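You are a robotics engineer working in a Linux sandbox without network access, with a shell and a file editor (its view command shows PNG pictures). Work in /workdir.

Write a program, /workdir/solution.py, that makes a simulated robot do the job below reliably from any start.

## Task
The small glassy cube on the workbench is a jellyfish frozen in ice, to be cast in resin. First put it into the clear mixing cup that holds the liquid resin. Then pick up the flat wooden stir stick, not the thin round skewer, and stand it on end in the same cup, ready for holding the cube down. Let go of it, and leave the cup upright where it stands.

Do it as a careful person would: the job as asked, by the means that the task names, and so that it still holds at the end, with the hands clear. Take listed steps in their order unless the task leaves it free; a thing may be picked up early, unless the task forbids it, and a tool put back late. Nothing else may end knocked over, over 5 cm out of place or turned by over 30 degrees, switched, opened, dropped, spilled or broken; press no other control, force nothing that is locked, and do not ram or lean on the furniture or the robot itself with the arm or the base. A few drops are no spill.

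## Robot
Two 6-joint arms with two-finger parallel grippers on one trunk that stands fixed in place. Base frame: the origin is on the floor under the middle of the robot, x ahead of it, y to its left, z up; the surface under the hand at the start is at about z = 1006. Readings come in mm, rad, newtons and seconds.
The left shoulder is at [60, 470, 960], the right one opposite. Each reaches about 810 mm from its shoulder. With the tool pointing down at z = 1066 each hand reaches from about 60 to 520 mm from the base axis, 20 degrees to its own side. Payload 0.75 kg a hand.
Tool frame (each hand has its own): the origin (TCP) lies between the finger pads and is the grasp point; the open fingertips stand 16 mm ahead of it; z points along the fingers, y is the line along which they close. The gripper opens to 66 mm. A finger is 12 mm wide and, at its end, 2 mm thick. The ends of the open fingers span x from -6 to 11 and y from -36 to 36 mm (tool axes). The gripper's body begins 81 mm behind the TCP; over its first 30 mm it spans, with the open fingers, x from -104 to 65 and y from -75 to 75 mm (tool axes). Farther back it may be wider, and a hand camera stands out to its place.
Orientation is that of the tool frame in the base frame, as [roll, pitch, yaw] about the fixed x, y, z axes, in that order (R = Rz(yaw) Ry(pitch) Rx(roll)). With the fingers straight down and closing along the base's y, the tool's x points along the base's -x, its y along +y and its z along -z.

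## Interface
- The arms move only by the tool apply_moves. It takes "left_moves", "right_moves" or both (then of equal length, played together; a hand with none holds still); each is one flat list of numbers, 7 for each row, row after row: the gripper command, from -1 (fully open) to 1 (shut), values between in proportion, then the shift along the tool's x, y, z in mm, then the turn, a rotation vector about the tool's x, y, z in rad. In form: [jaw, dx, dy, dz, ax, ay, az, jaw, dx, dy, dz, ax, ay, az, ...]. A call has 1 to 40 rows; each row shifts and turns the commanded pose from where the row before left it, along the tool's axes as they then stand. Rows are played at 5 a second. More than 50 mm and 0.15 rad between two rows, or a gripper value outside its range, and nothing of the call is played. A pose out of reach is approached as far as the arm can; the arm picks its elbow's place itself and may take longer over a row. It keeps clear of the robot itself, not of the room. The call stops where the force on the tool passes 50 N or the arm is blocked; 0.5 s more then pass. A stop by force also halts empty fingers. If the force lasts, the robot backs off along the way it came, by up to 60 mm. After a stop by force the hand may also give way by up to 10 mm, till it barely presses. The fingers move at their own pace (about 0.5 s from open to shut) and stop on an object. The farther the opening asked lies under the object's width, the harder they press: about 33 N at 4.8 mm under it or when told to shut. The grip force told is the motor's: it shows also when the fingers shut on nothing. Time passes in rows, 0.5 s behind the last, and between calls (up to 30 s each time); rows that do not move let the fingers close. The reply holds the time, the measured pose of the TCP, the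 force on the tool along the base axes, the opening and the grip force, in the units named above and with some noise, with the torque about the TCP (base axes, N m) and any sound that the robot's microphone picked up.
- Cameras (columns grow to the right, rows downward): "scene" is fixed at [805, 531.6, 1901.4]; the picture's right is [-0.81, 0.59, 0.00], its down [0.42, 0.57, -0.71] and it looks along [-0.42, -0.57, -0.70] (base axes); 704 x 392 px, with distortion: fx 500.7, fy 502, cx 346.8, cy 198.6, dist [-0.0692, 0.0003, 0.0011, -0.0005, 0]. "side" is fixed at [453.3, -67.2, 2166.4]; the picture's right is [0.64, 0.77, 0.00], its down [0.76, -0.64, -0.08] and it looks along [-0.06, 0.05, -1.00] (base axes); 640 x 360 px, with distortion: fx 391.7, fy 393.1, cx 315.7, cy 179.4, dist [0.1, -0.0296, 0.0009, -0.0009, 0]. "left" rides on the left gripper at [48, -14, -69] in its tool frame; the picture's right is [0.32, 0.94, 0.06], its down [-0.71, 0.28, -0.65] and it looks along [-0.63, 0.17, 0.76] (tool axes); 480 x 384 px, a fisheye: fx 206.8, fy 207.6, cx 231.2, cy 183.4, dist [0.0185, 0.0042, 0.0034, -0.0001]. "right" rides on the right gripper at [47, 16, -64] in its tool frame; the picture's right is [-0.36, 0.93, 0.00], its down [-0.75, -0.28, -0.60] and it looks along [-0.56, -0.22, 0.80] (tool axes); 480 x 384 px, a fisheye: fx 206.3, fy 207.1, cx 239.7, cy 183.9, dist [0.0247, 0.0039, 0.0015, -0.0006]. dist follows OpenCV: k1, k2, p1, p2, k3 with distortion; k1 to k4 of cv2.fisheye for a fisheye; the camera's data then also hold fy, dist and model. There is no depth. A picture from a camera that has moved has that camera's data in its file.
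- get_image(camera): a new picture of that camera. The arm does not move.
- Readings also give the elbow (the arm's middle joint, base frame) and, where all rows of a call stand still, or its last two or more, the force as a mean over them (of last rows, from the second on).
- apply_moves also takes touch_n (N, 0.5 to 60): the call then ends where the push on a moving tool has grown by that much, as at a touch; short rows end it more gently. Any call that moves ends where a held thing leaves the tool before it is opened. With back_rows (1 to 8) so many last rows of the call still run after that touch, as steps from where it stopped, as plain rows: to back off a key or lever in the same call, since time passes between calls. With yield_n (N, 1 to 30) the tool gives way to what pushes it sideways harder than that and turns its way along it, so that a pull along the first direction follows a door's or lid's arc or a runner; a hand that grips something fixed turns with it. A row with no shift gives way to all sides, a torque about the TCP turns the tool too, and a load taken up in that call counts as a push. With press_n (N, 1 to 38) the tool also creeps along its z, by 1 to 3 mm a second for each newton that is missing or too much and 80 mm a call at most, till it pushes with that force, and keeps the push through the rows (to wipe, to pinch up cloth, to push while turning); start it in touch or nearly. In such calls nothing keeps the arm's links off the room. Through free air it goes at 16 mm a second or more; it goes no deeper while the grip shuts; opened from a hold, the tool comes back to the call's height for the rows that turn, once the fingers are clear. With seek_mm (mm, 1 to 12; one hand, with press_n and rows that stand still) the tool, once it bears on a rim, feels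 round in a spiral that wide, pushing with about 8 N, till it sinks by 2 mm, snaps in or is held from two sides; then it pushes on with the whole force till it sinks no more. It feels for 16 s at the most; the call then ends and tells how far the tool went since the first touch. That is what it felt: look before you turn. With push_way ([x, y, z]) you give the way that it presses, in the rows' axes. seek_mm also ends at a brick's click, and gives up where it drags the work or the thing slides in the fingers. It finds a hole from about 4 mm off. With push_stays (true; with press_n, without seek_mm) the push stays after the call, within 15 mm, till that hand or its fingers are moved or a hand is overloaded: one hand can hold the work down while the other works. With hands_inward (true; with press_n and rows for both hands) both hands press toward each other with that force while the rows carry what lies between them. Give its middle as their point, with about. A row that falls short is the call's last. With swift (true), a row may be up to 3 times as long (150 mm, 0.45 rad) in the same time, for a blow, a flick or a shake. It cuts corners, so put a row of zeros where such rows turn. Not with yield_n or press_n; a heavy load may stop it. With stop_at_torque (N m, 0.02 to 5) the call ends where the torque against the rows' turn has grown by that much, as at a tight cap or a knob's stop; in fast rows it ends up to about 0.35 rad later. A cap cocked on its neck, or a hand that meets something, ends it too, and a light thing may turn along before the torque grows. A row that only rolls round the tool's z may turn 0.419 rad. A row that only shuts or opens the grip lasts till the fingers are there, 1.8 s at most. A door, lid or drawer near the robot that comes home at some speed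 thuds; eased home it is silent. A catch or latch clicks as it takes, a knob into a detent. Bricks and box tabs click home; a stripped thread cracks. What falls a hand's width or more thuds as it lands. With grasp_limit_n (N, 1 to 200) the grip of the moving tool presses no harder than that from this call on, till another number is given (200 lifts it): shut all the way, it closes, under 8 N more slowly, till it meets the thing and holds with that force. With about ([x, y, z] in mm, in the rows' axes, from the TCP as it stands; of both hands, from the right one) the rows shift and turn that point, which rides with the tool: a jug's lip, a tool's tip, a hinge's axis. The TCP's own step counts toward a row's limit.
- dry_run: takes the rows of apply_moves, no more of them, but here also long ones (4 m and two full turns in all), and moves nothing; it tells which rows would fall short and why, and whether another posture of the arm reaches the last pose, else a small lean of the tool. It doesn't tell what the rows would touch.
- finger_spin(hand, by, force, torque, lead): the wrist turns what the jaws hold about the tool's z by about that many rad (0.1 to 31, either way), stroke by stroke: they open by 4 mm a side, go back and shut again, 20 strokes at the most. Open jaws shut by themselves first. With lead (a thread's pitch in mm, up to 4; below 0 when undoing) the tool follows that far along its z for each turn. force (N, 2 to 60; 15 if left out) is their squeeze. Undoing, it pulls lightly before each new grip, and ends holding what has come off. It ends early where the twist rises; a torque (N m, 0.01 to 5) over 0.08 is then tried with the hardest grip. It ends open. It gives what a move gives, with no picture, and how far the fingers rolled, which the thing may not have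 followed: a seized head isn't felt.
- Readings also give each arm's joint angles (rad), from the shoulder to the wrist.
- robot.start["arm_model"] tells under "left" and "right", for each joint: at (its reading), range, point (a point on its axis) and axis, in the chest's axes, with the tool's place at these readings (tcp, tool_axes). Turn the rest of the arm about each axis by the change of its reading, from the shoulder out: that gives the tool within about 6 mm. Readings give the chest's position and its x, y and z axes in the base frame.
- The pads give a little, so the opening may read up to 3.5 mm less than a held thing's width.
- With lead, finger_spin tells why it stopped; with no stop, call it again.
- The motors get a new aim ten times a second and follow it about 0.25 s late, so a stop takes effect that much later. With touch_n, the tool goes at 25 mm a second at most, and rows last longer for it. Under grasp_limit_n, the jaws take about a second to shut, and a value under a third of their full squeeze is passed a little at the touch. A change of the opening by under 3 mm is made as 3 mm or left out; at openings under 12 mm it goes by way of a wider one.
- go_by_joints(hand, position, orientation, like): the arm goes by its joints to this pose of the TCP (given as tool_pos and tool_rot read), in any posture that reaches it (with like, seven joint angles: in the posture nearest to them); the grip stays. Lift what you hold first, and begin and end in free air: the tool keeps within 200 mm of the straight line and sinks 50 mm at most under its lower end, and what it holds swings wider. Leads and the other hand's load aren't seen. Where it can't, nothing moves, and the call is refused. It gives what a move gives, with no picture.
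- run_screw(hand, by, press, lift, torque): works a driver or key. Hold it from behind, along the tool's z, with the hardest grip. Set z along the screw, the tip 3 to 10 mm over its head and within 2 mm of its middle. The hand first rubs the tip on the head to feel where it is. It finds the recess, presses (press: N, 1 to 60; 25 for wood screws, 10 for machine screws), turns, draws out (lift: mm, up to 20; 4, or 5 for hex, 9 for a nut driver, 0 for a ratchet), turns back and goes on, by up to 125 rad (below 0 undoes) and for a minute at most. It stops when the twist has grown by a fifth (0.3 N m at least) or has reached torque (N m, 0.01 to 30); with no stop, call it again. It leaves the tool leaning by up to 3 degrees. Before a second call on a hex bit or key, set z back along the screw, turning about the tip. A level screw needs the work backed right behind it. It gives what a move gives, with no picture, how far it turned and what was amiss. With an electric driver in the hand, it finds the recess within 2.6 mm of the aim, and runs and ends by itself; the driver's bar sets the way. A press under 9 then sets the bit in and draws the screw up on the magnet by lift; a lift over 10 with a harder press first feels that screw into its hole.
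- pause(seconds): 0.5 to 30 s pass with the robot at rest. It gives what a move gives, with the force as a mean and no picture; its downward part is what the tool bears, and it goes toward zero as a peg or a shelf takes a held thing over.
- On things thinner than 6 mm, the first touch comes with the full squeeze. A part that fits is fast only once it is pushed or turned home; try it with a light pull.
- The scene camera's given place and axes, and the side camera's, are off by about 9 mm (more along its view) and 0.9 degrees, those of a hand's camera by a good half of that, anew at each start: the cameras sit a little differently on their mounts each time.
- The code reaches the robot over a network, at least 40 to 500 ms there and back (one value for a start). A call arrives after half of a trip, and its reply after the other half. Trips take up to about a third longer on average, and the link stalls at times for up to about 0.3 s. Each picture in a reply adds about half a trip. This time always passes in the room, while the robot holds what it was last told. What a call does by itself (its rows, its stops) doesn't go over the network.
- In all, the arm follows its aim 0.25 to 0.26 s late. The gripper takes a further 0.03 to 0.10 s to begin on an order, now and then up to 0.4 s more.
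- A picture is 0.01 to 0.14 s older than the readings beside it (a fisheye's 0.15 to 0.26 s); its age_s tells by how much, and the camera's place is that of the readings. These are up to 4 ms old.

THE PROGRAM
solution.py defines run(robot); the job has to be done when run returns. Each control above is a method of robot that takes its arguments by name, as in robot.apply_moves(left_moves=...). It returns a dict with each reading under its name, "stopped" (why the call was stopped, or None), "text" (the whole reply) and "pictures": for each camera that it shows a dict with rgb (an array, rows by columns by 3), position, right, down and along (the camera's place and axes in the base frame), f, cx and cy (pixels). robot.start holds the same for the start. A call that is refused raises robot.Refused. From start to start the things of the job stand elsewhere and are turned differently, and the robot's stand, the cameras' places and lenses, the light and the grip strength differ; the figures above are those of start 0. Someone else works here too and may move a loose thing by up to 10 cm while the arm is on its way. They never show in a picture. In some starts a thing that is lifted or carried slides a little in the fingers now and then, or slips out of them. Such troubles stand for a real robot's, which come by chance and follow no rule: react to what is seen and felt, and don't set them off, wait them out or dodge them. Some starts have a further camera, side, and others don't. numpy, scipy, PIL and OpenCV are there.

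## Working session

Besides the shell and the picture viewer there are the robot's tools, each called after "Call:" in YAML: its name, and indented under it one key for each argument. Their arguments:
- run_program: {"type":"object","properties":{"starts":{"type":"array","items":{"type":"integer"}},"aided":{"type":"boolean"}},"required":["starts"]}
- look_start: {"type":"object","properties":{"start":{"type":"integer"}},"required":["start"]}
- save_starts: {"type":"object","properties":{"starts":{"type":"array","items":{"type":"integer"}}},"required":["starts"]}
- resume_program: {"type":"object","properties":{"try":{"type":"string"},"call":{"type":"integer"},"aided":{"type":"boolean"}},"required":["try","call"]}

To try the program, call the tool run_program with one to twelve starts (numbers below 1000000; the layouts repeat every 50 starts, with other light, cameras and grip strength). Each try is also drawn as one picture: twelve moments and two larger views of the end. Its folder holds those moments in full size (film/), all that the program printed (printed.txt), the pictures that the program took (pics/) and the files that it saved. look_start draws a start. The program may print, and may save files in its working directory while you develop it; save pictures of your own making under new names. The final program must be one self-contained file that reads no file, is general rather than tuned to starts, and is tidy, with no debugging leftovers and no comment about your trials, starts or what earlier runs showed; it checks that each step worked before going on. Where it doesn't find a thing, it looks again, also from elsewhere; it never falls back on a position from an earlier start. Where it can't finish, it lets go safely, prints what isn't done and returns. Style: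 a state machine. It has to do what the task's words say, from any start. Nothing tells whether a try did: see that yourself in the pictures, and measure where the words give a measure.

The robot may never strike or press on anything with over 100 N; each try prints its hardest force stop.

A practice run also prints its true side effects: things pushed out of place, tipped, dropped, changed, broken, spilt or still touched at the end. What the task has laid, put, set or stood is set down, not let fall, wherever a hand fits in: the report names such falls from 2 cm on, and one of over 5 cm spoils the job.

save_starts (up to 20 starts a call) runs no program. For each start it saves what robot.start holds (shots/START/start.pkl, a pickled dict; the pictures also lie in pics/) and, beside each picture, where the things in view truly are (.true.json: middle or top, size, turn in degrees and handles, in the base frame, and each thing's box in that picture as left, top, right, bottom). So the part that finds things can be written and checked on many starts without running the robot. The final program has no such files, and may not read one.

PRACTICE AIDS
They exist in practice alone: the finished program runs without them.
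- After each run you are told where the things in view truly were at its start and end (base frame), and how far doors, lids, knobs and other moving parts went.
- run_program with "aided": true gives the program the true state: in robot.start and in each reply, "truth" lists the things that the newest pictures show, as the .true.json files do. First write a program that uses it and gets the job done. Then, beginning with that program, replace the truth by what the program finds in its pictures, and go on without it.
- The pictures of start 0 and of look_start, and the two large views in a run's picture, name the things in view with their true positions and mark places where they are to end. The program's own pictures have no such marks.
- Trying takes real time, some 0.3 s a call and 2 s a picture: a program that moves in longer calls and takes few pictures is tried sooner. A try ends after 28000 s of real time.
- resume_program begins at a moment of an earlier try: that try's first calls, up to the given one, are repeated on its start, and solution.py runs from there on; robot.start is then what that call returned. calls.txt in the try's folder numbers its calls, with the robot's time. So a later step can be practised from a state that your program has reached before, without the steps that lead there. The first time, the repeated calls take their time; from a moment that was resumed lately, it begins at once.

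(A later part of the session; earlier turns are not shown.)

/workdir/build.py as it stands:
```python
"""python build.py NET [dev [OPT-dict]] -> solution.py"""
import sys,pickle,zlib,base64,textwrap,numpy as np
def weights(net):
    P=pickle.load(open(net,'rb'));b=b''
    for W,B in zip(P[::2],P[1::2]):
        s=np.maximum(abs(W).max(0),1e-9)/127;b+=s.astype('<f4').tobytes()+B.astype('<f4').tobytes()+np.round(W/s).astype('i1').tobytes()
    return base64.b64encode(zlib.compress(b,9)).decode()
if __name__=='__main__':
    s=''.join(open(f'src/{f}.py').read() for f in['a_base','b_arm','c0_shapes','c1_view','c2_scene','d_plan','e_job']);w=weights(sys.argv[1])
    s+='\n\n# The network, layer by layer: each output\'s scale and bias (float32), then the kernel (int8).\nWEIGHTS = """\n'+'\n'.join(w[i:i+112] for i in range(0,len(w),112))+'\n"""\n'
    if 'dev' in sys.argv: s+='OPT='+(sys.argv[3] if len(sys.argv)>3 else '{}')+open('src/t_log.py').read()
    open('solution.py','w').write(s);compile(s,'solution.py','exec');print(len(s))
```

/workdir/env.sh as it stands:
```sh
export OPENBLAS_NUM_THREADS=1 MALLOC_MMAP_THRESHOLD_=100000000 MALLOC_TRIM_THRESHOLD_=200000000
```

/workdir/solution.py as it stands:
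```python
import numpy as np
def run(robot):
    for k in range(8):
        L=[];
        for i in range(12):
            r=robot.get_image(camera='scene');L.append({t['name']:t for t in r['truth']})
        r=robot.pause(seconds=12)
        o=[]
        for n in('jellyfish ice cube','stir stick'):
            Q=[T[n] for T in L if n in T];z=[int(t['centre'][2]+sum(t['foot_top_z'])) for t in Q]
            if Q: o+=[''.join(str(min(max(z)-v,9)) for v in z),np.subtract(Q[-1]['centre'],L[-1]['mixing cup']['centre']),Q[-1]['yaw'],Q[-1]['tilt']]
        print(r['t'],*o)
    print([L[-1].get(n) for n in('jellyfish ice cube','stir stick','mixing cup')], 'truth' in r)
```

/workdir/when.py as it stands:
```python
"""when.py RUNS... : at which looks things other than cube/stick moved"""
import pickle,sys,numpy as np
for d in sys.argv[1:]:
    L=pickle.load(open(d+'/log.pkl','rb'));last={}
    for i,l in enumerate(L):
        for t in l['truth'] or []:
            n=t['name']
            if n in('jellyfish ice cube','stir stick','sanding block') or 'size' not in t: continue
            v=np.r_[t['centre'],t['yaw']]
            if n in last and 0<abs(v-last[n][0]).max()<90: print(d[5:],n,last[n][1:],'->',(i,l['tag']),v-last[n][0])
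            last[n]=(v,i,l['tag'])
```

Call:
run_program:
  starts: [216,217,218,219,220,221,222,224,225,226,227,229]
  aided: true

```text
start 216: the program ran to its end; ended at 207 s after 184 calls; force stops 0; side effects: none; picture: runs/029_start216/film.png
truly, at the start (base frame, mm): jellyfish ice cube middle [434.0, 33.0, 984.0], turned 130.0 degrees; mixing cup middle [586.0, 53.0, 1030.0], turned 57.0 degrees; stir stick middle [548.0, -199.0, 966.0], turned -101.0 degrees; sanding block middle [552.0, -423.0, 978.0], turned -34.0 degrees; sanding block middle [553.0, -536.0, 978.0], turned -71.0 degrees; stick tin middle [487.0, -203.0, 1022.0], turned -109.0 degrees; hard felt polishing block middle [680.0, -438.0, 981.0], turned -100.0 degrees; kitchen scale tare button middle [679.0, 384.0, 984.0], slid to -0.0 (shut 0.0, open 2.0)
truly, at the end (base frame, mm): mixing cup middle [586.0, 53.0, 1030.0], turned 57.0 degrees; stir stick middle [564.0, 30.0, 1067.0], turned -121.0 degrees; stick tin middle [487.0, -203.0, 1022.0], turned -109.0 degrees; sanding block middle [552.0, -423.0, 978.0], turned -34.0 degrees
truly, parts that move: kitchen scale tare button slides from 0 (shut) to 2 (open) mm: -0 at the start, -0 to -0 on the way, -0 at the end
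INJECTED belief shift ['cup', 'cube', 'carry', -1] [ 9.3 52.8  0.  -0.  -0.  -0.3]
Done: put the cube into the cup
Done: stand the stir stick in the cup

start 217: the program ran to its end; ended at 247 s after 155 calls; force stops 0; side effects: none; picture: runs/029_start217/film.png
truly, at the start (base frame, mm): jellyfish ice cube middle [482.0, 95.0, 851.0], turned -168.0 degrees; mixing cup middle [672.0, -71.0, 892.0], turned -62.0 degrees; stir stick middle [439.0, -208.0, 834.0], turned -82.0 degrees; stick tin middle [515.0, -249.0, 885.0], turned -80.0 degrees; blue dye bottle cap middle [563.0, 147.0, 916.0], turned -51.0 degrees; blue dye bottle middle [563.0, 147.0, 877.0], turned -51.0 degrees
truly, at the end (base frame, mm): jellyfish ice cube middle [678.0, -60.0, 911.0], turned -123.0 degrees; mixing cup middle [672.0, -71.0, 892.0], turned -62.0 degrees; stir stick middle [660.0, -94.0, 924.0], turned 56.0 degrees; stick tin middle [514.0, -250.0, 885.0], turned -80.0 degrees; kitchen scale tare button middle [553.0, 386.0, 851.0], slid to -0.0 (shut 0.0, open 2.0); blue dye bottle cap middle [563.0, 147.0, 916.0], turned -51.0 degrees; sanding block middle [585.0, -369.0, 845.0], turned -98.0 degrees
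truly, parts that move: kitchen scale tare button slides from 0 (shut) to 2 (open) mm: -0 at the start, -0 to -0 on the way, -0 at the end; dial turns from 0 (shut) to 355 (open) degrees: 0 at the start, 0 to 0 on the way, 0 at the end; curing box drawer slides from 0 (shut) to 118 (open) mm: 0 at the start, 0 to 0 on the way, 0 at the end
INJECTED belief shift ['stick', 'stick', 'approach', -1] [ 71.3 -16.    0.    0.    0.    0.5]
Done: put the cube into the cup
Done: stand the stir stick in the cup

start 218: the program ran to its end; ended at 243 s after 174 calls; force stops 0; side effects: none; picture: runs/029_start218/film.png
truly, at the start (base frame, mm): jellyfish ice cube middle [352.0, 265.0, 824.0], turned -26.0 degrees; mixing cup middle [587.0, 107.0, 865.0], turned 25.0 degrees; stir stick middle [521.0, -87.0, 807.0], turned -87.0 degrees; stick tin middle [465.0, -90.0, 857.0], turned -68.0 degrees; blue dye bottle cap middle [566.0, 226.0, 893.0], turned -42.0 degrees; blue dye bottle middle [566.0, 226.0, 851.0], turned -42.0 degrees; spare mixing cup middle [619.0, 322.0, 862.0], turned -110.0 degrees; kitchen scale tare button middle [562.0, 443.0, 824.0], slid to -0.0 (shut 0.0, open 2.0)
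truly, at the end (base frame, mm): jellyfish ice cube middle [596.0, 110.0, 883.0], turned -77.0 degrees; mixing cup middle [587.0, 107.0, 865.0], turned 25.0 degrees; stir stick middle [562.0, 101.0, 897.0], turned -127.0 degrees; blue dye bottle cap middle [566.0, 226.0, 893.0], turned -42.0 degrees; stick tin middle [465.0, -90.0, 857.0], turned -68.0 degrees; sanding block middle [570.0, -338.0, 817.0], turned -53.0 degrees; blue dye bottle middle [566.0, 226.0, 851.0], turned -42.0 degrees; kitchen scale tare button middle [562.0, 443.0, 824.0], slid to -0.0 (shut 0.0, open 2.0)
truly, parts that move: kitchen scale tare button slides from 0 (shut) to 2 (open) mm: -0 at the start, -0 to -0 on the way, -0 at the end; dial turns from 0 (shut) to 355 (open) degrees: 0 at the start, 0 to 0 on the way, 0 at the end; curing box drawer slides from 0 (shut) to 117 (open) mm: 0 at the start, 0 to 0 on the way, 0 at the end
INJECTED belief shift ['cup', 'stick', 'lift', -1] [ 7.  42.5  0.  -0.  -0.  -0.6]
Done: put the cube into the cup
Done: stand the stir stick in the cup

start 219: the program ran to its end; ended at 295 s after 204 calls; force stops 0; side effects: none; picture: runs/029_start219/film.png
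truly, at the start (base frame, mm): jellyfish ice cube middle [454.0, 130.0, 929.0], turned 53.0 degrees; mixing cup middle [590.0, 34.0, 971.0], turned -17.0 degrees; stir stick middle [613.0, -164.0, 913.0], turned -98.0 degrees; measuring beaker middle [491.0, 746.0, 945.0], turned -67.0 degrees; ice cube mould middle [560.0, 677.0, 938.0], turned -21.0 degrees; distilled water bottle cap middle [577.0, 775.0, 1105.0], turned -57.0 degrees; spare mixing cup middle [643.0, 328.0, 975.0], turned -103.0 degrees; kitchen scale tare button middle [650.0, 447.0, 929.0], slid to -0.0 (shut 0.0, open 2.0); sanding block middle [643.0, -416.0, 924.0], turned -136.0 degrees; vent valve middle [643.0, -718.0, 1069.0], turned to 0.0 degrees (shut 0.0, open 90.0); kitchen scale middle [661.0, 544.0, 919.0], turned -39.0 degrees; sanding block middle [632.0, -303.0, 924.0], turned -98.0 degrees; distilled water bottle middle [577.0, 775.0, 1010.0], turned -57.0 degrees; stick tin middle [565.0, -171.0, 963.0], turned -105.0 degrees
truly, at the end (base frame, mm): jellyfish ice cube middle [603.0, 35.0, 988.0], turned 13.0 degrees; mixing cup middle [590.0, 34.0, 971.0], turned -18.0 degrees; stir stick middle [563.0, 29.0, 1005.0], turned -130.0 degrees; stick tin middle [563.0, -159.0, 963.0], turned -103.0 degrees
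truly, parts that move: kitchen scale tare button slides from 0 (shut) to 2 (open) mm: -0 at the start, -0 to -0 on the way, -0 at the end; vent valve turns from 0 (shut) to 90 (open) degrees: 0 at the start, 0 to 0 on the way, 0 at the end; curing box drawer slides from 0 (shut) to 119 (open) mm: 0 at the start, 0 to 0 on the way, 0 at the end; curing box start button slides from 0 (shut) to 2 (open) mm: -0 at the start, -0 to -0 on the way, -0 at the end; vacuum chamber lid turns from 0 (shut) to 105 (open) degrees: -0 at the start, -0 to -0 on the way, -0 at the end
INJECTED belief shift ['stick', 'stick', 'approach', -1] [70.   4.5  0.   0.   0.   0.2]
Done: put the cube into the cup
Done: stand the stir stick in the cup

start 220: the program ran to its end; ended at 288 s after 180 calls; force stops 0; side effects: none; picture: runs/029_start220/film.png
truly, at the start (base frame, mm): jellyfish ice cube middle [306.0, 9.0, 905.0], turned -165.0 degrees; mixing cup middle [445.0, -34.0, 947.0], turned -72.0 degrees; stir stick middle [442.0, -203.0, 889.0], turned -89.0 degrees; stick tin middle [382.0, -206.0, 939.0], turned -91.0 degrees; kitchen scale tare button middle [534.0, 401.0, 905.0], slid to -0.0 (shut 0.0, open 2.0); sanding block middle [477.0, -361.0, 900.0], turned -77.0 degrees; bamboo skewer middle [564.0, -138.0, 889.0], turned 29.0 degrees; kitchen scale middle [618.0, 449.0, 896.0], turned -93.0 degrees; ice cube mould middle [618.0, 611.0, 914.0], turned -111.0 degrees; sanding block middle [460.0, -511.0, 900.0], turned -63.0 degrees
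truly, at the end (base frame, mm): jellyfish ice cube middle [458.0, -32.0, 964.0], turned -174.0 degrees; mixing cup middle [445.0, -34.0, 947.0], turned -72.0 degrees; stir stick middle [418.0, -39.0, 980.0], turned -130.0 degrees; stick tin middle [382.0, -206.0, 939.0], turned -91.0 degrees; sanding block middle [477.0, -361.0, 900.0], turned -77.0 degrees; sanding block middle [460.0, -511.0, 900.0], turned -63.0 degrees; kitchen scale tare button middle [534.0, 401.0, 905.0], slid to -0.0 (shut 0.0, open 2.0)
truly, parts that move: kitchen scale tare button slides from 0 (shut) to 2 (open) mm: -0 at the start, -0 to -0 on the way, -0 at the end
INJECTED belief shift ['cup', 'cube', 'lift', -1] [42.9 23.4  0.  -0.  -0.  -0.3]
Done: put the cube into the cup
Done: stand the stir stick in the cup

start 221: the program ran to its end; ended at 264 s after 223 calls; force stops 0; side effects: none; picture: runs/029_start221/film.png
truly, at the start (base frame, mm): jellyfish ice cube middle [507.0, 171.0, 924.0], turned 67.0 degrees; mixing cup middle [613.0, 19.0, 970.0], turned 70.0 degrees; stir stick middle [605.0, -231.0, 906.0], turned -107.0 degrees; stick tin middle [548.0, -242.0, 961.0], turned -32.0 degrees; sanding block middle [626.0, -428.0, 917.0], turned -49.0 degrees; kitchen scale tare button middle [663.0, 455.0, 924.0], slid to -0.0 (shut 0.0, open 2.0); sanding block middle [657.0, -550.0, 917.0], turned -105.0 degrees
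truly, at the end (base frame, mm): jellyfish ice cube middle [626.0, 20.0, 980.0], turned 13.0 degrees; mixing cup middle [613.0, 19.0, 970.0], turned 70.0 degrees; stir stick middle [581.0, 17.0, 1008.0], turned -134.0 degrees; stick tin middle [547.0, -242.0, 961.0], turned -32.0 degrees
truly, parts that move: kitchen scale tare button slides from 0 (shut) to 2 (open) mm: -0 at the start, -0 to -0 on the way, -0 at the end; curing box drawer slides from 0 (shut) to 130 (open) mm: 0 at the start, 0 to 0 on the way, 0 at the end; curing box start button slides from 0 (shut) to 2 (open) mm: -0 at the start, -0 to -0 on the way, -0 at the end; vacuum chamber lid turns from 0 (shut) to 105 (open) degrees: -0 at the start, -0 to -0 on the way, -0 at the end
INJECTED belief shift ['stick', 'stick', 'approach', -1] [-46.9  24.8   0.    0.    0.    0.4]
Done: put the cube into the cup
Done: stand the stir stick in the cup

start 222: the program ran to its end; ended at 186 s after 167 calls; force stops 0; side effects: none; picture: runs/029_start222/film.png
truly, at the start (base frame, mm): jellyfish ice cube middle [488.0, 272.0, 924.0], turned -139.0 degrees; mixing cup middle [692.0, 178.0, 970.0], turned 33.0 degrees; stir stick middle [485.0, 48.0, 907.0], turned -6.0 degrees; sanding block middle [613.0, -330.0, 918.0], turned -102.0 degrees; kitchen scale tare button middle [619.0, 621.0, 924.0], slid to -0.0 (shut 0.0, open 2.0); spare mixing cup middle [699.0, 484.0, 968.0], turned -106.0 degrees
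truly, at the end (base frame, mm): jellyfish ice cube middle [700.0, 170.0, 981.0], turned -133.0 degrees; mixing cup middle [692.0, 178.0, 970.0], turned 33.0 degrees; stir stick middle [673.0, 203.0, 1007.0], turned -11.0 degrees
truly, parts that move: kitchen scale tare button slides from 0 (shut) to 2 (open) mm: -0 at the start, -0 to -0 on the way, -0 at the end
INJECTED belief shift ['stick', 'cube', 'verify', -1] [46.4  2.3  0.  -0.  -0.  -0.1]
Done: put the cube into the cup
Done: stand the stir stick in the cup

start 224: the program ran to its end; ended at 187 s after 172 calls; force stops 0; side effects: none; picture: runs/029_start224/film.png
truly, at the start (base frame, mm): jellyfish ice cube middle [401.0, 171.0, 935.0], turned -114.0 degrees; mixing cup middle [395.0, -97.0, 981.0], turned -99.0 degrees; stir stick middle [403.0, -273.0, 917.0], turned -94.0 degrees; sanding block middle [421.0, -423.0, 928.0], turned -111.0 degrees; stick tin middle [342.0, -292.0, 973.0], turned -110.0 degrees; sanding block middle [450.0, -598.0, 928.0], turned -125.0 degrees; hard felt polishing block middle [531.0, -490.0, 930.0], turned -129.0 degrees; kitchen scale tare button middle [536.0, 392.0, 935.0], slid to -0.0 (shut 0.0, open 2.0); tongs middle [560.0, -367.0, 930.0], turned -49.0 degrees; kitchen scale middle [622.0, 455.0, 924.0], turned -86.0 degrees; ice cube mould middle [588.0, 670.0, 940.0], turned -18.0 degrees; bamboo skewer middle [541.0, -186.0, 917.0], turned 12.0 degrees; measuring beaker middle [560.0, 759.0, 948.0], turned -66.0 degrees
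truly, at the end (base frame, mm): jellyfish ice cube middle [408.0, -91.0, 990.0], turned -154.0 degrees; mixing cup middle [395.0, -97.0, 981.0], turned -99.0 degrees; stir stick middle [363.0, -105.0, 1020.0], turned -123.0 degrees; stick tin middle [342.0, -292.0, 973.0], turned -110.0 degrees; sanding block middle [421.0, -423.0, 928.0], turned -111.0 degrees; kitchen scale tare button middle [536.0, 392.0, 935.0], slid to -0.0 (shut 0.0, open 2.0); tongs middle [560.0, -367.0, 930.0], turned -49.0 degrees; hard felt polishing block middle [531.0, -490.0, 930.0], turned -129.0 degrees; sanding block middle [450.0, -598.0, 928.0], turned -125.0 degrees; bamboo skewer middle [541.0, -186.0, 917.0], turned 12.0 degrees
truly, parts that move: kitchen scale tare button slides from 0 (shut) to 2 (open) mm: -0 at the start, -0 to -0 on the way, -0 at the end
INJECTED belief shift ['cup', 'stick', 'lift', -1] [ 88.8 -25.4   0.    0.    0.    0.2]
Done: put the cube into the cup
Done: stand the stir stick in the cup

start 225: the program ran to its end; ended at 204 s after 165 calls; force stops 0; side effects: none; picture: runs/029_start225/film.png
truly, at the start (base frame, mm): jellyfish ice cube middle [342.0, 50.0, 826.0], turned 21.0 degrees; mixing cup middle [541.0, -33.0, 868.0], turned 178.0 degrees; stir stick middle [438.0, -207.0, 810.0], turned -98.0 degrees; stick tin middle [386.0, -208.0, 860.0], turned -93.0 degrees; sanding block middle [437.0, -388.0, 820.0], turned -108.0 degrees; blue dye bottle cap middle [563.0, 147.0, 893.0], turned -104.0 degrees; tongs middle [572.0, -215.0, 822.0], turned -60.0 degrees; bamboo skewer middle [562.0, -138.0, 809.0], turned 12.0 degrees; blue dye bottle middle [563.0, 147.0, 853.0], turned -104.0 degrees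; sanding block middle [472.0, -506.0, 820.0], turned -100.0 degrees; hard felt polishing block middle [555.0, -481.0, 821.0], turned -65.0 degrees
truly, at the end (base frame, mm): jellyfish ice cube middle [549.0, -29.0, 885.0], turned 35.0 degrees; mixing cup middle [541.0, -33.0, 868.0], turned 178.0 degrees; stir stick middle [520.0, -49.0, 899.0], turned -156.0 degrees; stick tin middle [384.0, -208.0, 860.0], turned -93.0 degrees; sanding block middle [437.0, -388.0, 820.0], turned -108.0 degrees; sanding block middle [472.0, -506.0, 820.0], turned -100.0 degrees; blue dye bottle cap middle [563.0, 147.0, 893.0], turned -104.0 degrees; hard felt polishing block middle [555.0, -481.0, 821.0], turned -65.0 degrees; kitchen scale tare button middle [593.0, 368.0, 826.0], slid to -0.0 (shut 0.0, open 2.0)
truly, parts that move: kitchen scale tare button slides from 0 (shut) to 2 (open) mm: -0 at the start, -0 to -0 on the way, -0 at the end; vacuum chamber lid turns from 0 (shut) to 105 (open) degrees: -0 at the start, -0 to -0 on the way, -0 at the end; curing box drawer slides from 0 (shut) to 118 (open) mm: 0 at the start, 0 to 0 on the way, 0 at the end
INJECTED belief shift ['cube', 'cube', 'approach', -1] [-25.7  47.    0.    0.    0.    0. ]
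Done: put the cube into the cup
Done: stand the stir stick in the cup

start 226: the program ran to its end; ended at 297 s after 189 calls; force stops 0; side effects: none; picture: runs/029_start226/film.png
truly, at the start (base frame, mm): jellyfish ice cube middle [456.0, 171.0, 930.0], turned -96.0 degrees; mixing cup middle [578.0, -57.0, 972.0], turned 112.0 degrees; stir stick middle [459.0, -271.0, 913.0], turned -105.0 degrees; sanding block middle [471.0, -407.0, 924.0], turned -114.0 degrees; kitchen scale tare button middle [471.0, 385.0, 930.0], slid to -0.0 (shut 0.0, open 2.0); stick tin middle [393.0, -264.0, 964.0], turned -63.0 degrees; sanding block middle [483.0, -573.0, 924.0], turned -43.0 degrees; kitchen scale middle [566.0, 411.0, 920.0], turned -107.0 degrees; hard felt polishing block middle [573.0, -538.0, 926.0], turned -136.0 degrees; tongs middle [586.0, -349.0, 925.0], turned -45.0 degrees; ice cube mould middle [599.0, 588.0, 936.0], turned -57.0 degrees; measuring beaker middle [605.0, 696.0, 945.0], turned -23.0 degrees; vacuum chamber lid middle [648.0, -732.0, 1078.0], turned to -0.0 degrees (shut 0.0, open 105.0)
truly, at the end (base frame, mm): jellyfish ice cube middle [588.0, -48.0, 988.0], turned -137.0 degrees; mixing cup middle [578.0, -58.0, 972.0], turned 111.0 degrees; stir stick middle [558.0, -77.0, 1006.0], turned 82.0 degrees; stick tin middle [393.0, -264.0, 964.0], turned -63.0 degrees; kitchen scale tare button middle [471.0, 385.0, 930.0], slid to -0.0 (shut 0.0, open 2.0); sanding block middle [471.0, -407.0, 924.0], turned -114.0 degrees; kitchen scale middle [566.0, 411.0, 920.0], turned -107.0 degrees; blue dye bottle cap middle [579.0, 123.0, 1018.0], turned -57.0 degrees; tongs middle [586.0, -349.0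, 925.0], turned -45.0 degrees; sanding block middle [483.0, -573.0, 924.0], turned -43.0 degrees
truly, parts that move: kitchen scale tare button slides from 0 (shut) to 2 (open) mm: -0 at the start, -0 to -0 on the way, -0 at the end; vacuum chamber lid turns from 0 (shut) to 105 (open) degrees: -0 at the start, -0 to -0 on the way, -0 at the end
INJECTED belief shift ['cube', 'cube', 'approach', -1] [ -4.  -83.3   0.    0.    0.    0. ]
Done: put the cube into the cup
Done: stand the stir stick in the cup

start 227: the program ran to its end; ended at 224 s after 186 calls; force stops 0; side effects: none; picture: runs/029_start227/film.png
truly, at the start (base frame, mm): jellyfish ice cube middle [417.0, 136.0, 839.0], turned -78.0 degrees; mixing cup middle [491.0, 70.0, 882.0], turned -78.0 degrees; stir stick middle [513.0, -103.0, 823.0], turned -88.0 degrees; stick tin middle [466.0, -118.0, 874.0], turned -108.0 degrees
truly, at the end (base frame, mm): jellyfish ice cube middle [502.0, 78.0, 898.0], turned -149.0 degrees; mixing cup middle [491.0, 70.0, 882.0], turned -78.0 degrees; stir stick middle [469.0, 56.0, 913.0], turned -145.0 degrees; stick tin middle [459.0, -119.0, 874.0], turned -109.0 degrees; sanding block middle [538.0, -361.0, 833.0], turned -45.0 degrees
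INJECTED belief shift ['stick', 'cube', 'verify', -1] [44.5 82.7  0.  -0.  -0.  -0.5]
Done: put the cube into the cup
Done: stand the stir stick in the cup

start 229: the program ran to its end; ended at 229 s after 164 calls; force stops 0; side effects: none; picture: runs/029_start229/film.png
truly, at the start (base frame, mm): jellyfish ice cube middle [471.0, 111.0, 911.0], turned -38.0 degrees; mixing cup middle [636.0, -60.0, 954.0], turned -170.0 degrees; stir stick middle [489.0, -370.0, 895.0], turned -28.0 degrees; stick tin middle [518.0, -289.0, 946.0], turned -97.0 degrees; kitchen scale tare button middle [547.0, 369.0, 911.0], slid to -0.0 (shut 0.0, open 2.0); ice cube mould middle [632.0, 553.0, 916.0], turned -120.0 degrees; distilled water bottle cap middle [682.0, 658.0, 1091.0], turned -10.0 degrees; kitchen scale middle [642.0, 390.0, 902.0], turned -110.0 degrees; measuring beaker middle [598.0, 690.0, 926.0], turned -104.0 degrees
truly, at the end (base frame, mm): jellyfish ice cube middle [645.0, -50.0, 970.0], turned -51.0 degrees; mixing cup middle [636.0, -59.0, 954.0], turned -170.0 degrees; stir stick middle [616.0, -78.0, 987.0], turned 80.0 degrees; stick tin middle [518.0, -289.0, 946.0], turned -97.0 degrees; kitchen scale tare button middle [547.0, 369.0, 911.0], slid to -0.0 (shut 0.0, open 2.0)
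truly, parts that move: kitchen scale tare button slides from 0 (shut) to 2 (open) mm: -0 at the start, -0 to -0 on the way, -0 at the end
Done: put the cube into the cup
Done: stand the stir stick in the cup
```

```bash
cd /workdir
. ./env.sh; python when.py runs/029*; for f in runs/029*/out.txt; do echo $f $(awk '/miss \(out/{l=$0} /^RETREAT/{print l}' $f | sed 's/.*up) //; s/\].*/]/' | tr -s ' '); done; cat runs/029*/out.txt | grep "miss (out" | sed 's/.*up) \[//; s/\].*//' | python -c "
import sys,numpy as np
M=np.loadtxt(sys.stdin);print(len(M),np.percentile(M,[0,5,50,95,100],axis=0).round(1))"; sed -n '/^LIFT/,/^RETREAT/p' runs/029_start226/out.txt | cut -c1-150 | tr -s ' '
```

```text
029_start217 stick tin (38, 'carry') -> (39, 'verify') [-1. -1.  0.  0.]
029_start219 mixing cup (23, 'carry') -> (24, 'verify') [ 0.  0.  0. -1.]
029_start219 stick tin (41, 'grip') -> (42, 'lift') [-2. 12.  0.  2.]
029_start221 stick tin (33, 'grip') -> (34, 'lift') [-1.  0.  0.  0.]
029_start225 stick tin (31, 'grip') -> (32, 'lift') [-2.  0.  0.  0.]
029_start226 mixing cup (21, 'carry') -> (22, 'verify') [ 0. -1.  0. -1.]
029_start227 stick tin (36, 'grip') -> (37, 'lift') [-7. -1.  0. -1.]
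029_start229 mixing cup (23, 'carry') -> (24, 'verify') [0. 1. 0. 0.]
runs/029_start216/out.txt [ 1.1 0. -0.8] [-1.2 -0.3 5.3]
runs/029_start217/out.txt [ 0.5 -0.6 -1.5] [ 1.2 0.3 -0.8]
runs/029_start218/out.txt [-0.7 -0. 1.9] [ 0.5 -0.1 1.6]
runs/029_start219/out.txt [ 0.5 0.6 -3.4] [ 0.1 -0.1 1.2]
runs/029_start220/out.txt [-0.8 -0.7 -3. ] [2.4 0.3 3.7]
runs/029_start221/out.txt [ 0.3 0.2 -0.9] [ 0.7 -0.4 2.3]
runs/029_start222/out.txt [0.3 0. 0.6] [-0. -0.2 3.2]
runs/029_start224/out.txt [-1. 0.3 -1.2] [-0.2 -0. 2.3]
runs/029_start225/out.txt [-0.4 0.5 0.7] [ 0.9 -0.2 0.6]
runs/029_start226/out.txt [ 0.6 0.4 -3.5] [1.1 0.7 1.7]
runs/029_start227/out.txt [-1.5 -0.3 -1.5] [ 0.5 -1.1 1.1]
runs/029_start229/out.txt [-0.6 1.7 0.3] [-0.4 0.7 1.8]
244 [[ -3.2  -4.6 -22.8]
 [ -1.6  -1.8  -7.8]
 [  0.2  -0.   -0.3]
 [  2.5   1.7   5.2]
 [  5.8   4.1   8.3]]
LIFT 37 t 73.4 cpu 10.6
 look 46 15 cube:+909[ 0.5 -0.7 -0.5] held[ 9. 0.1 16. ] pitch 27 cup:+999[-0.8 -2.1 -0.8] stick:+75.[ 0.1 -1.5 -0.3] tin:+99.[-0. -1.2 -0.5]
 delivery (48, [62, 59], 'off', 343)
CARRY 46 t 81.8 cpu 11.5
 look 51 18 cube:+629[-1.6 -0.4 0.3] held[11.5 -0.2 17.9] pitch 25 cup:+989[-1.8 -1.7 -0.7] stick:+75.[-0.5 -1. -0. ] tin:+99.[-0.6 -1.3 -0.3]
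 delivery (41, [61, 55], 'off', 61)
 look 57 21 cube:+449[-3.1 -1.6 -0.6] held[14.8 -0.3 19.3] pitch 25 cup:+989[-2.3 -2. 0.1] stick:+55.[-0.7 -1.2 0.8] tin:+79.[-0.9 -1.9 0.5]
 delivery (40, [65, 59], 'off', 18)
INSERT 57 t 94.9 cpu 13.0
 miss (out,left,up) [ 0.2 0.5 -3.2] [0.3 0.2 0.1] lag [ 0. -1.7 3.7] [ -1.3 -7. 8.6 -6.9 -14.2 -6. ] 3
 miss (out,left,up) [ 1.4 -0.1 -5.1] [-0. 0.1 0.1] lag [-0.9 -1.6 5.9] [ -0.4 -9.9 4.9 -11.6 -4.8 -0.2] 5
 miss (out,left,up) [ 0.6 -1. -6.5] [-0. 0.6 -0.1] lag [-0.8 -0.6 7.3] [ 0.7 -12. 6.1 -9.5 -7.5 -2.5] -3
 miss (out,left,up) [ 0. -1.4 -5.4] [-0.2 0.5 -0.2] lag [-0. 0.8 6.1] [ 1.7 -6.3 -1. -4.2 -5.1 -5.5] 5
 miss (out,left,up) [-0.4 0.3 -4.7] [0.1 0.5 0.3] lag [0.6 0.5 8.3] [ 2.7 -5.9 -5.8 -13. -7. 3.7] -4
 miss (out,left,up) [ 1. -0.7 6.1] [ 0.3 -0.5 -0.2] lag [-1.8 1.1 14. ] [ 3.8 -26.6 18.6 -14.2 -17.9 -1.2] -5
 miss (out,left,up) [ 0.8 -0.1 -4. ] [-0.1 0.2 0.1] lag [-2.6 1.2 18. ] [ 4. -33.6 20.4 -14.9 -16.7 1.8] 0
 miss (out,left,up) [ 0.8 -0.6 -4. ] [-0.3 0.4 -0. ] lag [-3.4 1.8 22.1] [ 4.1 -41.8 26. -10.5 -20.3 2. ] -4
 miss (out,left,up) [-0. -0.7 -4.5] [-0.1 0.6 -0.1] lag [-3.4 2.6 26.6] [ 4.7 -46.5 25.4 -8.4 -25. 1.4] -7
 miss (out,left,up) [ 0.6 0.4 -3.5] [-0. 0.2 0.1] lag [-3.9 2.1 30.1] [ 4.2 -50.2 22.9 -8.6 -22.6 2.4] -2
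RETREAT 69 t 113.5 cpu 13.0
LIFT 96 t 155.3 cpu 15.5
 sidestep [-4.8 1.3 0. ] [0. 0. 0.] gap 3.8 8.6
 look 106 31 cup:+98.[-0.4 -1.7 -0.9] stick:+619[0.7 1.2 0.9] held[-51.5 0.4 51.6] pitch -32 tin:+889[ 0.5 -0.4 -0.4]
 delivery (11, [64, 64, 64, 64, 64, 64], 'off', 345)
CARRY 106 t 166.2 cpu 16.0
 look 111 34 cup:+989[-0.2 -1.5 -1.1] stick:+859[ 0.9 -0.4 0.3] held[-51.5 0.3 52.1] pitch -32 tin:+98.[ 0.8 -0.3 -0.6]
 delivery (9, [64, 64, 64, 64, 64, 64], 'off', 219)
 look 116 37 cup:+989[-0.1 -1.3 -0.9] stick:+739[-0.2 -1.8 -1.2] held[-50.5 0.1 55.3] pitch -34 tin:+48.[ 0.8 0.2 -0.5]
 delivery (7, [61, 61, 61, 61, 61, 61], 'off', 10)
INSERT 116 t 177.8 cpu 17.2
 miss (out,left,up) [ 1.5 -0.3 -1.6] [ 0.2 -0. 0. ] lag [ 0.7 -0.7 4.5] [ -2.9 5.2 -17.3 7.6 2.5 -0.5] -5
 miss (out,left,up) [ 0.5 -0.6 1.1] [-0.2 0.2 -0.2] lag [-7.2 0.8 20.2] [ -4. -28.9 0.5 18.9 -8.5 -10.6] -8
 miss (out,left,up) [ 2.6 2.1 -3.5] [0.2 0.1 0.4] lag [-9.8 -1.3 23.6] [ -5.7 -40.9 7.8 10.5 -7.6 -5.3] 2
 miss (out,left,up) [ 0.5 -0.5 -0.1] [-0. 0.2 0.1] lag [-10.3 -0.8 23.8] [ -4.6 -46.5 17.4 12.6 -14.3 -8. ] 2
 miss (out,left,up) [-1. -0.3 0.9] [ 0. -0.2 0.1] lag [-9.2 -0.5 22.9] [ -3. -42.5 11.6 8.1 -10.6 -2.4] 0
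 miss (out,left,up) [-0.3 0.7 0.5] [ 0.1 -0.2 0.1] lag [-9. -1.3 22.3] [ -3.9 -39.7 5.2 2.4 -5.2 2.5] 0
 miss (out,left,up) [ 0.4 -0.3 1. ] [-0. 0.1 -0.3] lag [-9.4 -1. 21.3] [ -5.6 -41.2 10.2 12.7 -5.8 -9.1] 0
 miss (out,left,up) [-1.9 -0.1 0.3] [-0.2 0. 0.1] lag [-7.5 -0.9 21.1] [ -4.6 -36.7 5.2 13.1 -6.8 -6.1] -1
 miss (out,left,up) [-1.1 -2.3 0.1] [-0.2 -0.3 -0.3] lag [-0.3 0.6 0.9] [-1.4 -0.7 0.6 12. 1.7 -2.1] 6
 miss (out,left,up) [-1.3 1.3 3.3] [ 0.3 -0.2 0.4] lag [ 1.1 -0.7 -2.4] [-0.1 3.8 1.8 0.3 -5.3 5.7] 6
 miss (out,left,up) [ 0.6 -2. 0.8] [ 0.1 0.1 -0.4] lag [ 0.5 1.3 -3.2] [ 2. 2.4 7.2 9.6 -6.6 -7.1] 6
 miss (out,left,up) [ 0.9 0.3 -0.5] [-0.2 0. -0. ] lag [-0.4 0.9 -2.7] [ 0.2 0. 9.8 16. -4.6 -11.5] 7
 miss (out,left,up) [-0.7 -0.1 1.1] [-0.1 -0. 0. ] lag [ 0.4 1. -3.8] [ 0.3 3.7 8.3 20.6 -5.2 -14.5] 7
 miss (out,left,up) [1.1 0.7 1.7] [-0.1 -0.4 0.1] lag [-0.7 0.3 -5.6] [-1.3 3.4 10.7 16. -0.6 -8.2] 7
RETREAT 132 t 206.3 cpu 17.3
```

```bash
cd /workdir && . ./env.sh && python build.py nets/r2.pkl dev "dict(noside=.4,drop=[('cube','carry',0),('cube','carry',0),('stick','lift',3),('stick','lift',4),('stick','carry',0),('stick','carry',0),('stick','carry',1),('cube','carry',1)])"
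```

```text
340028
```

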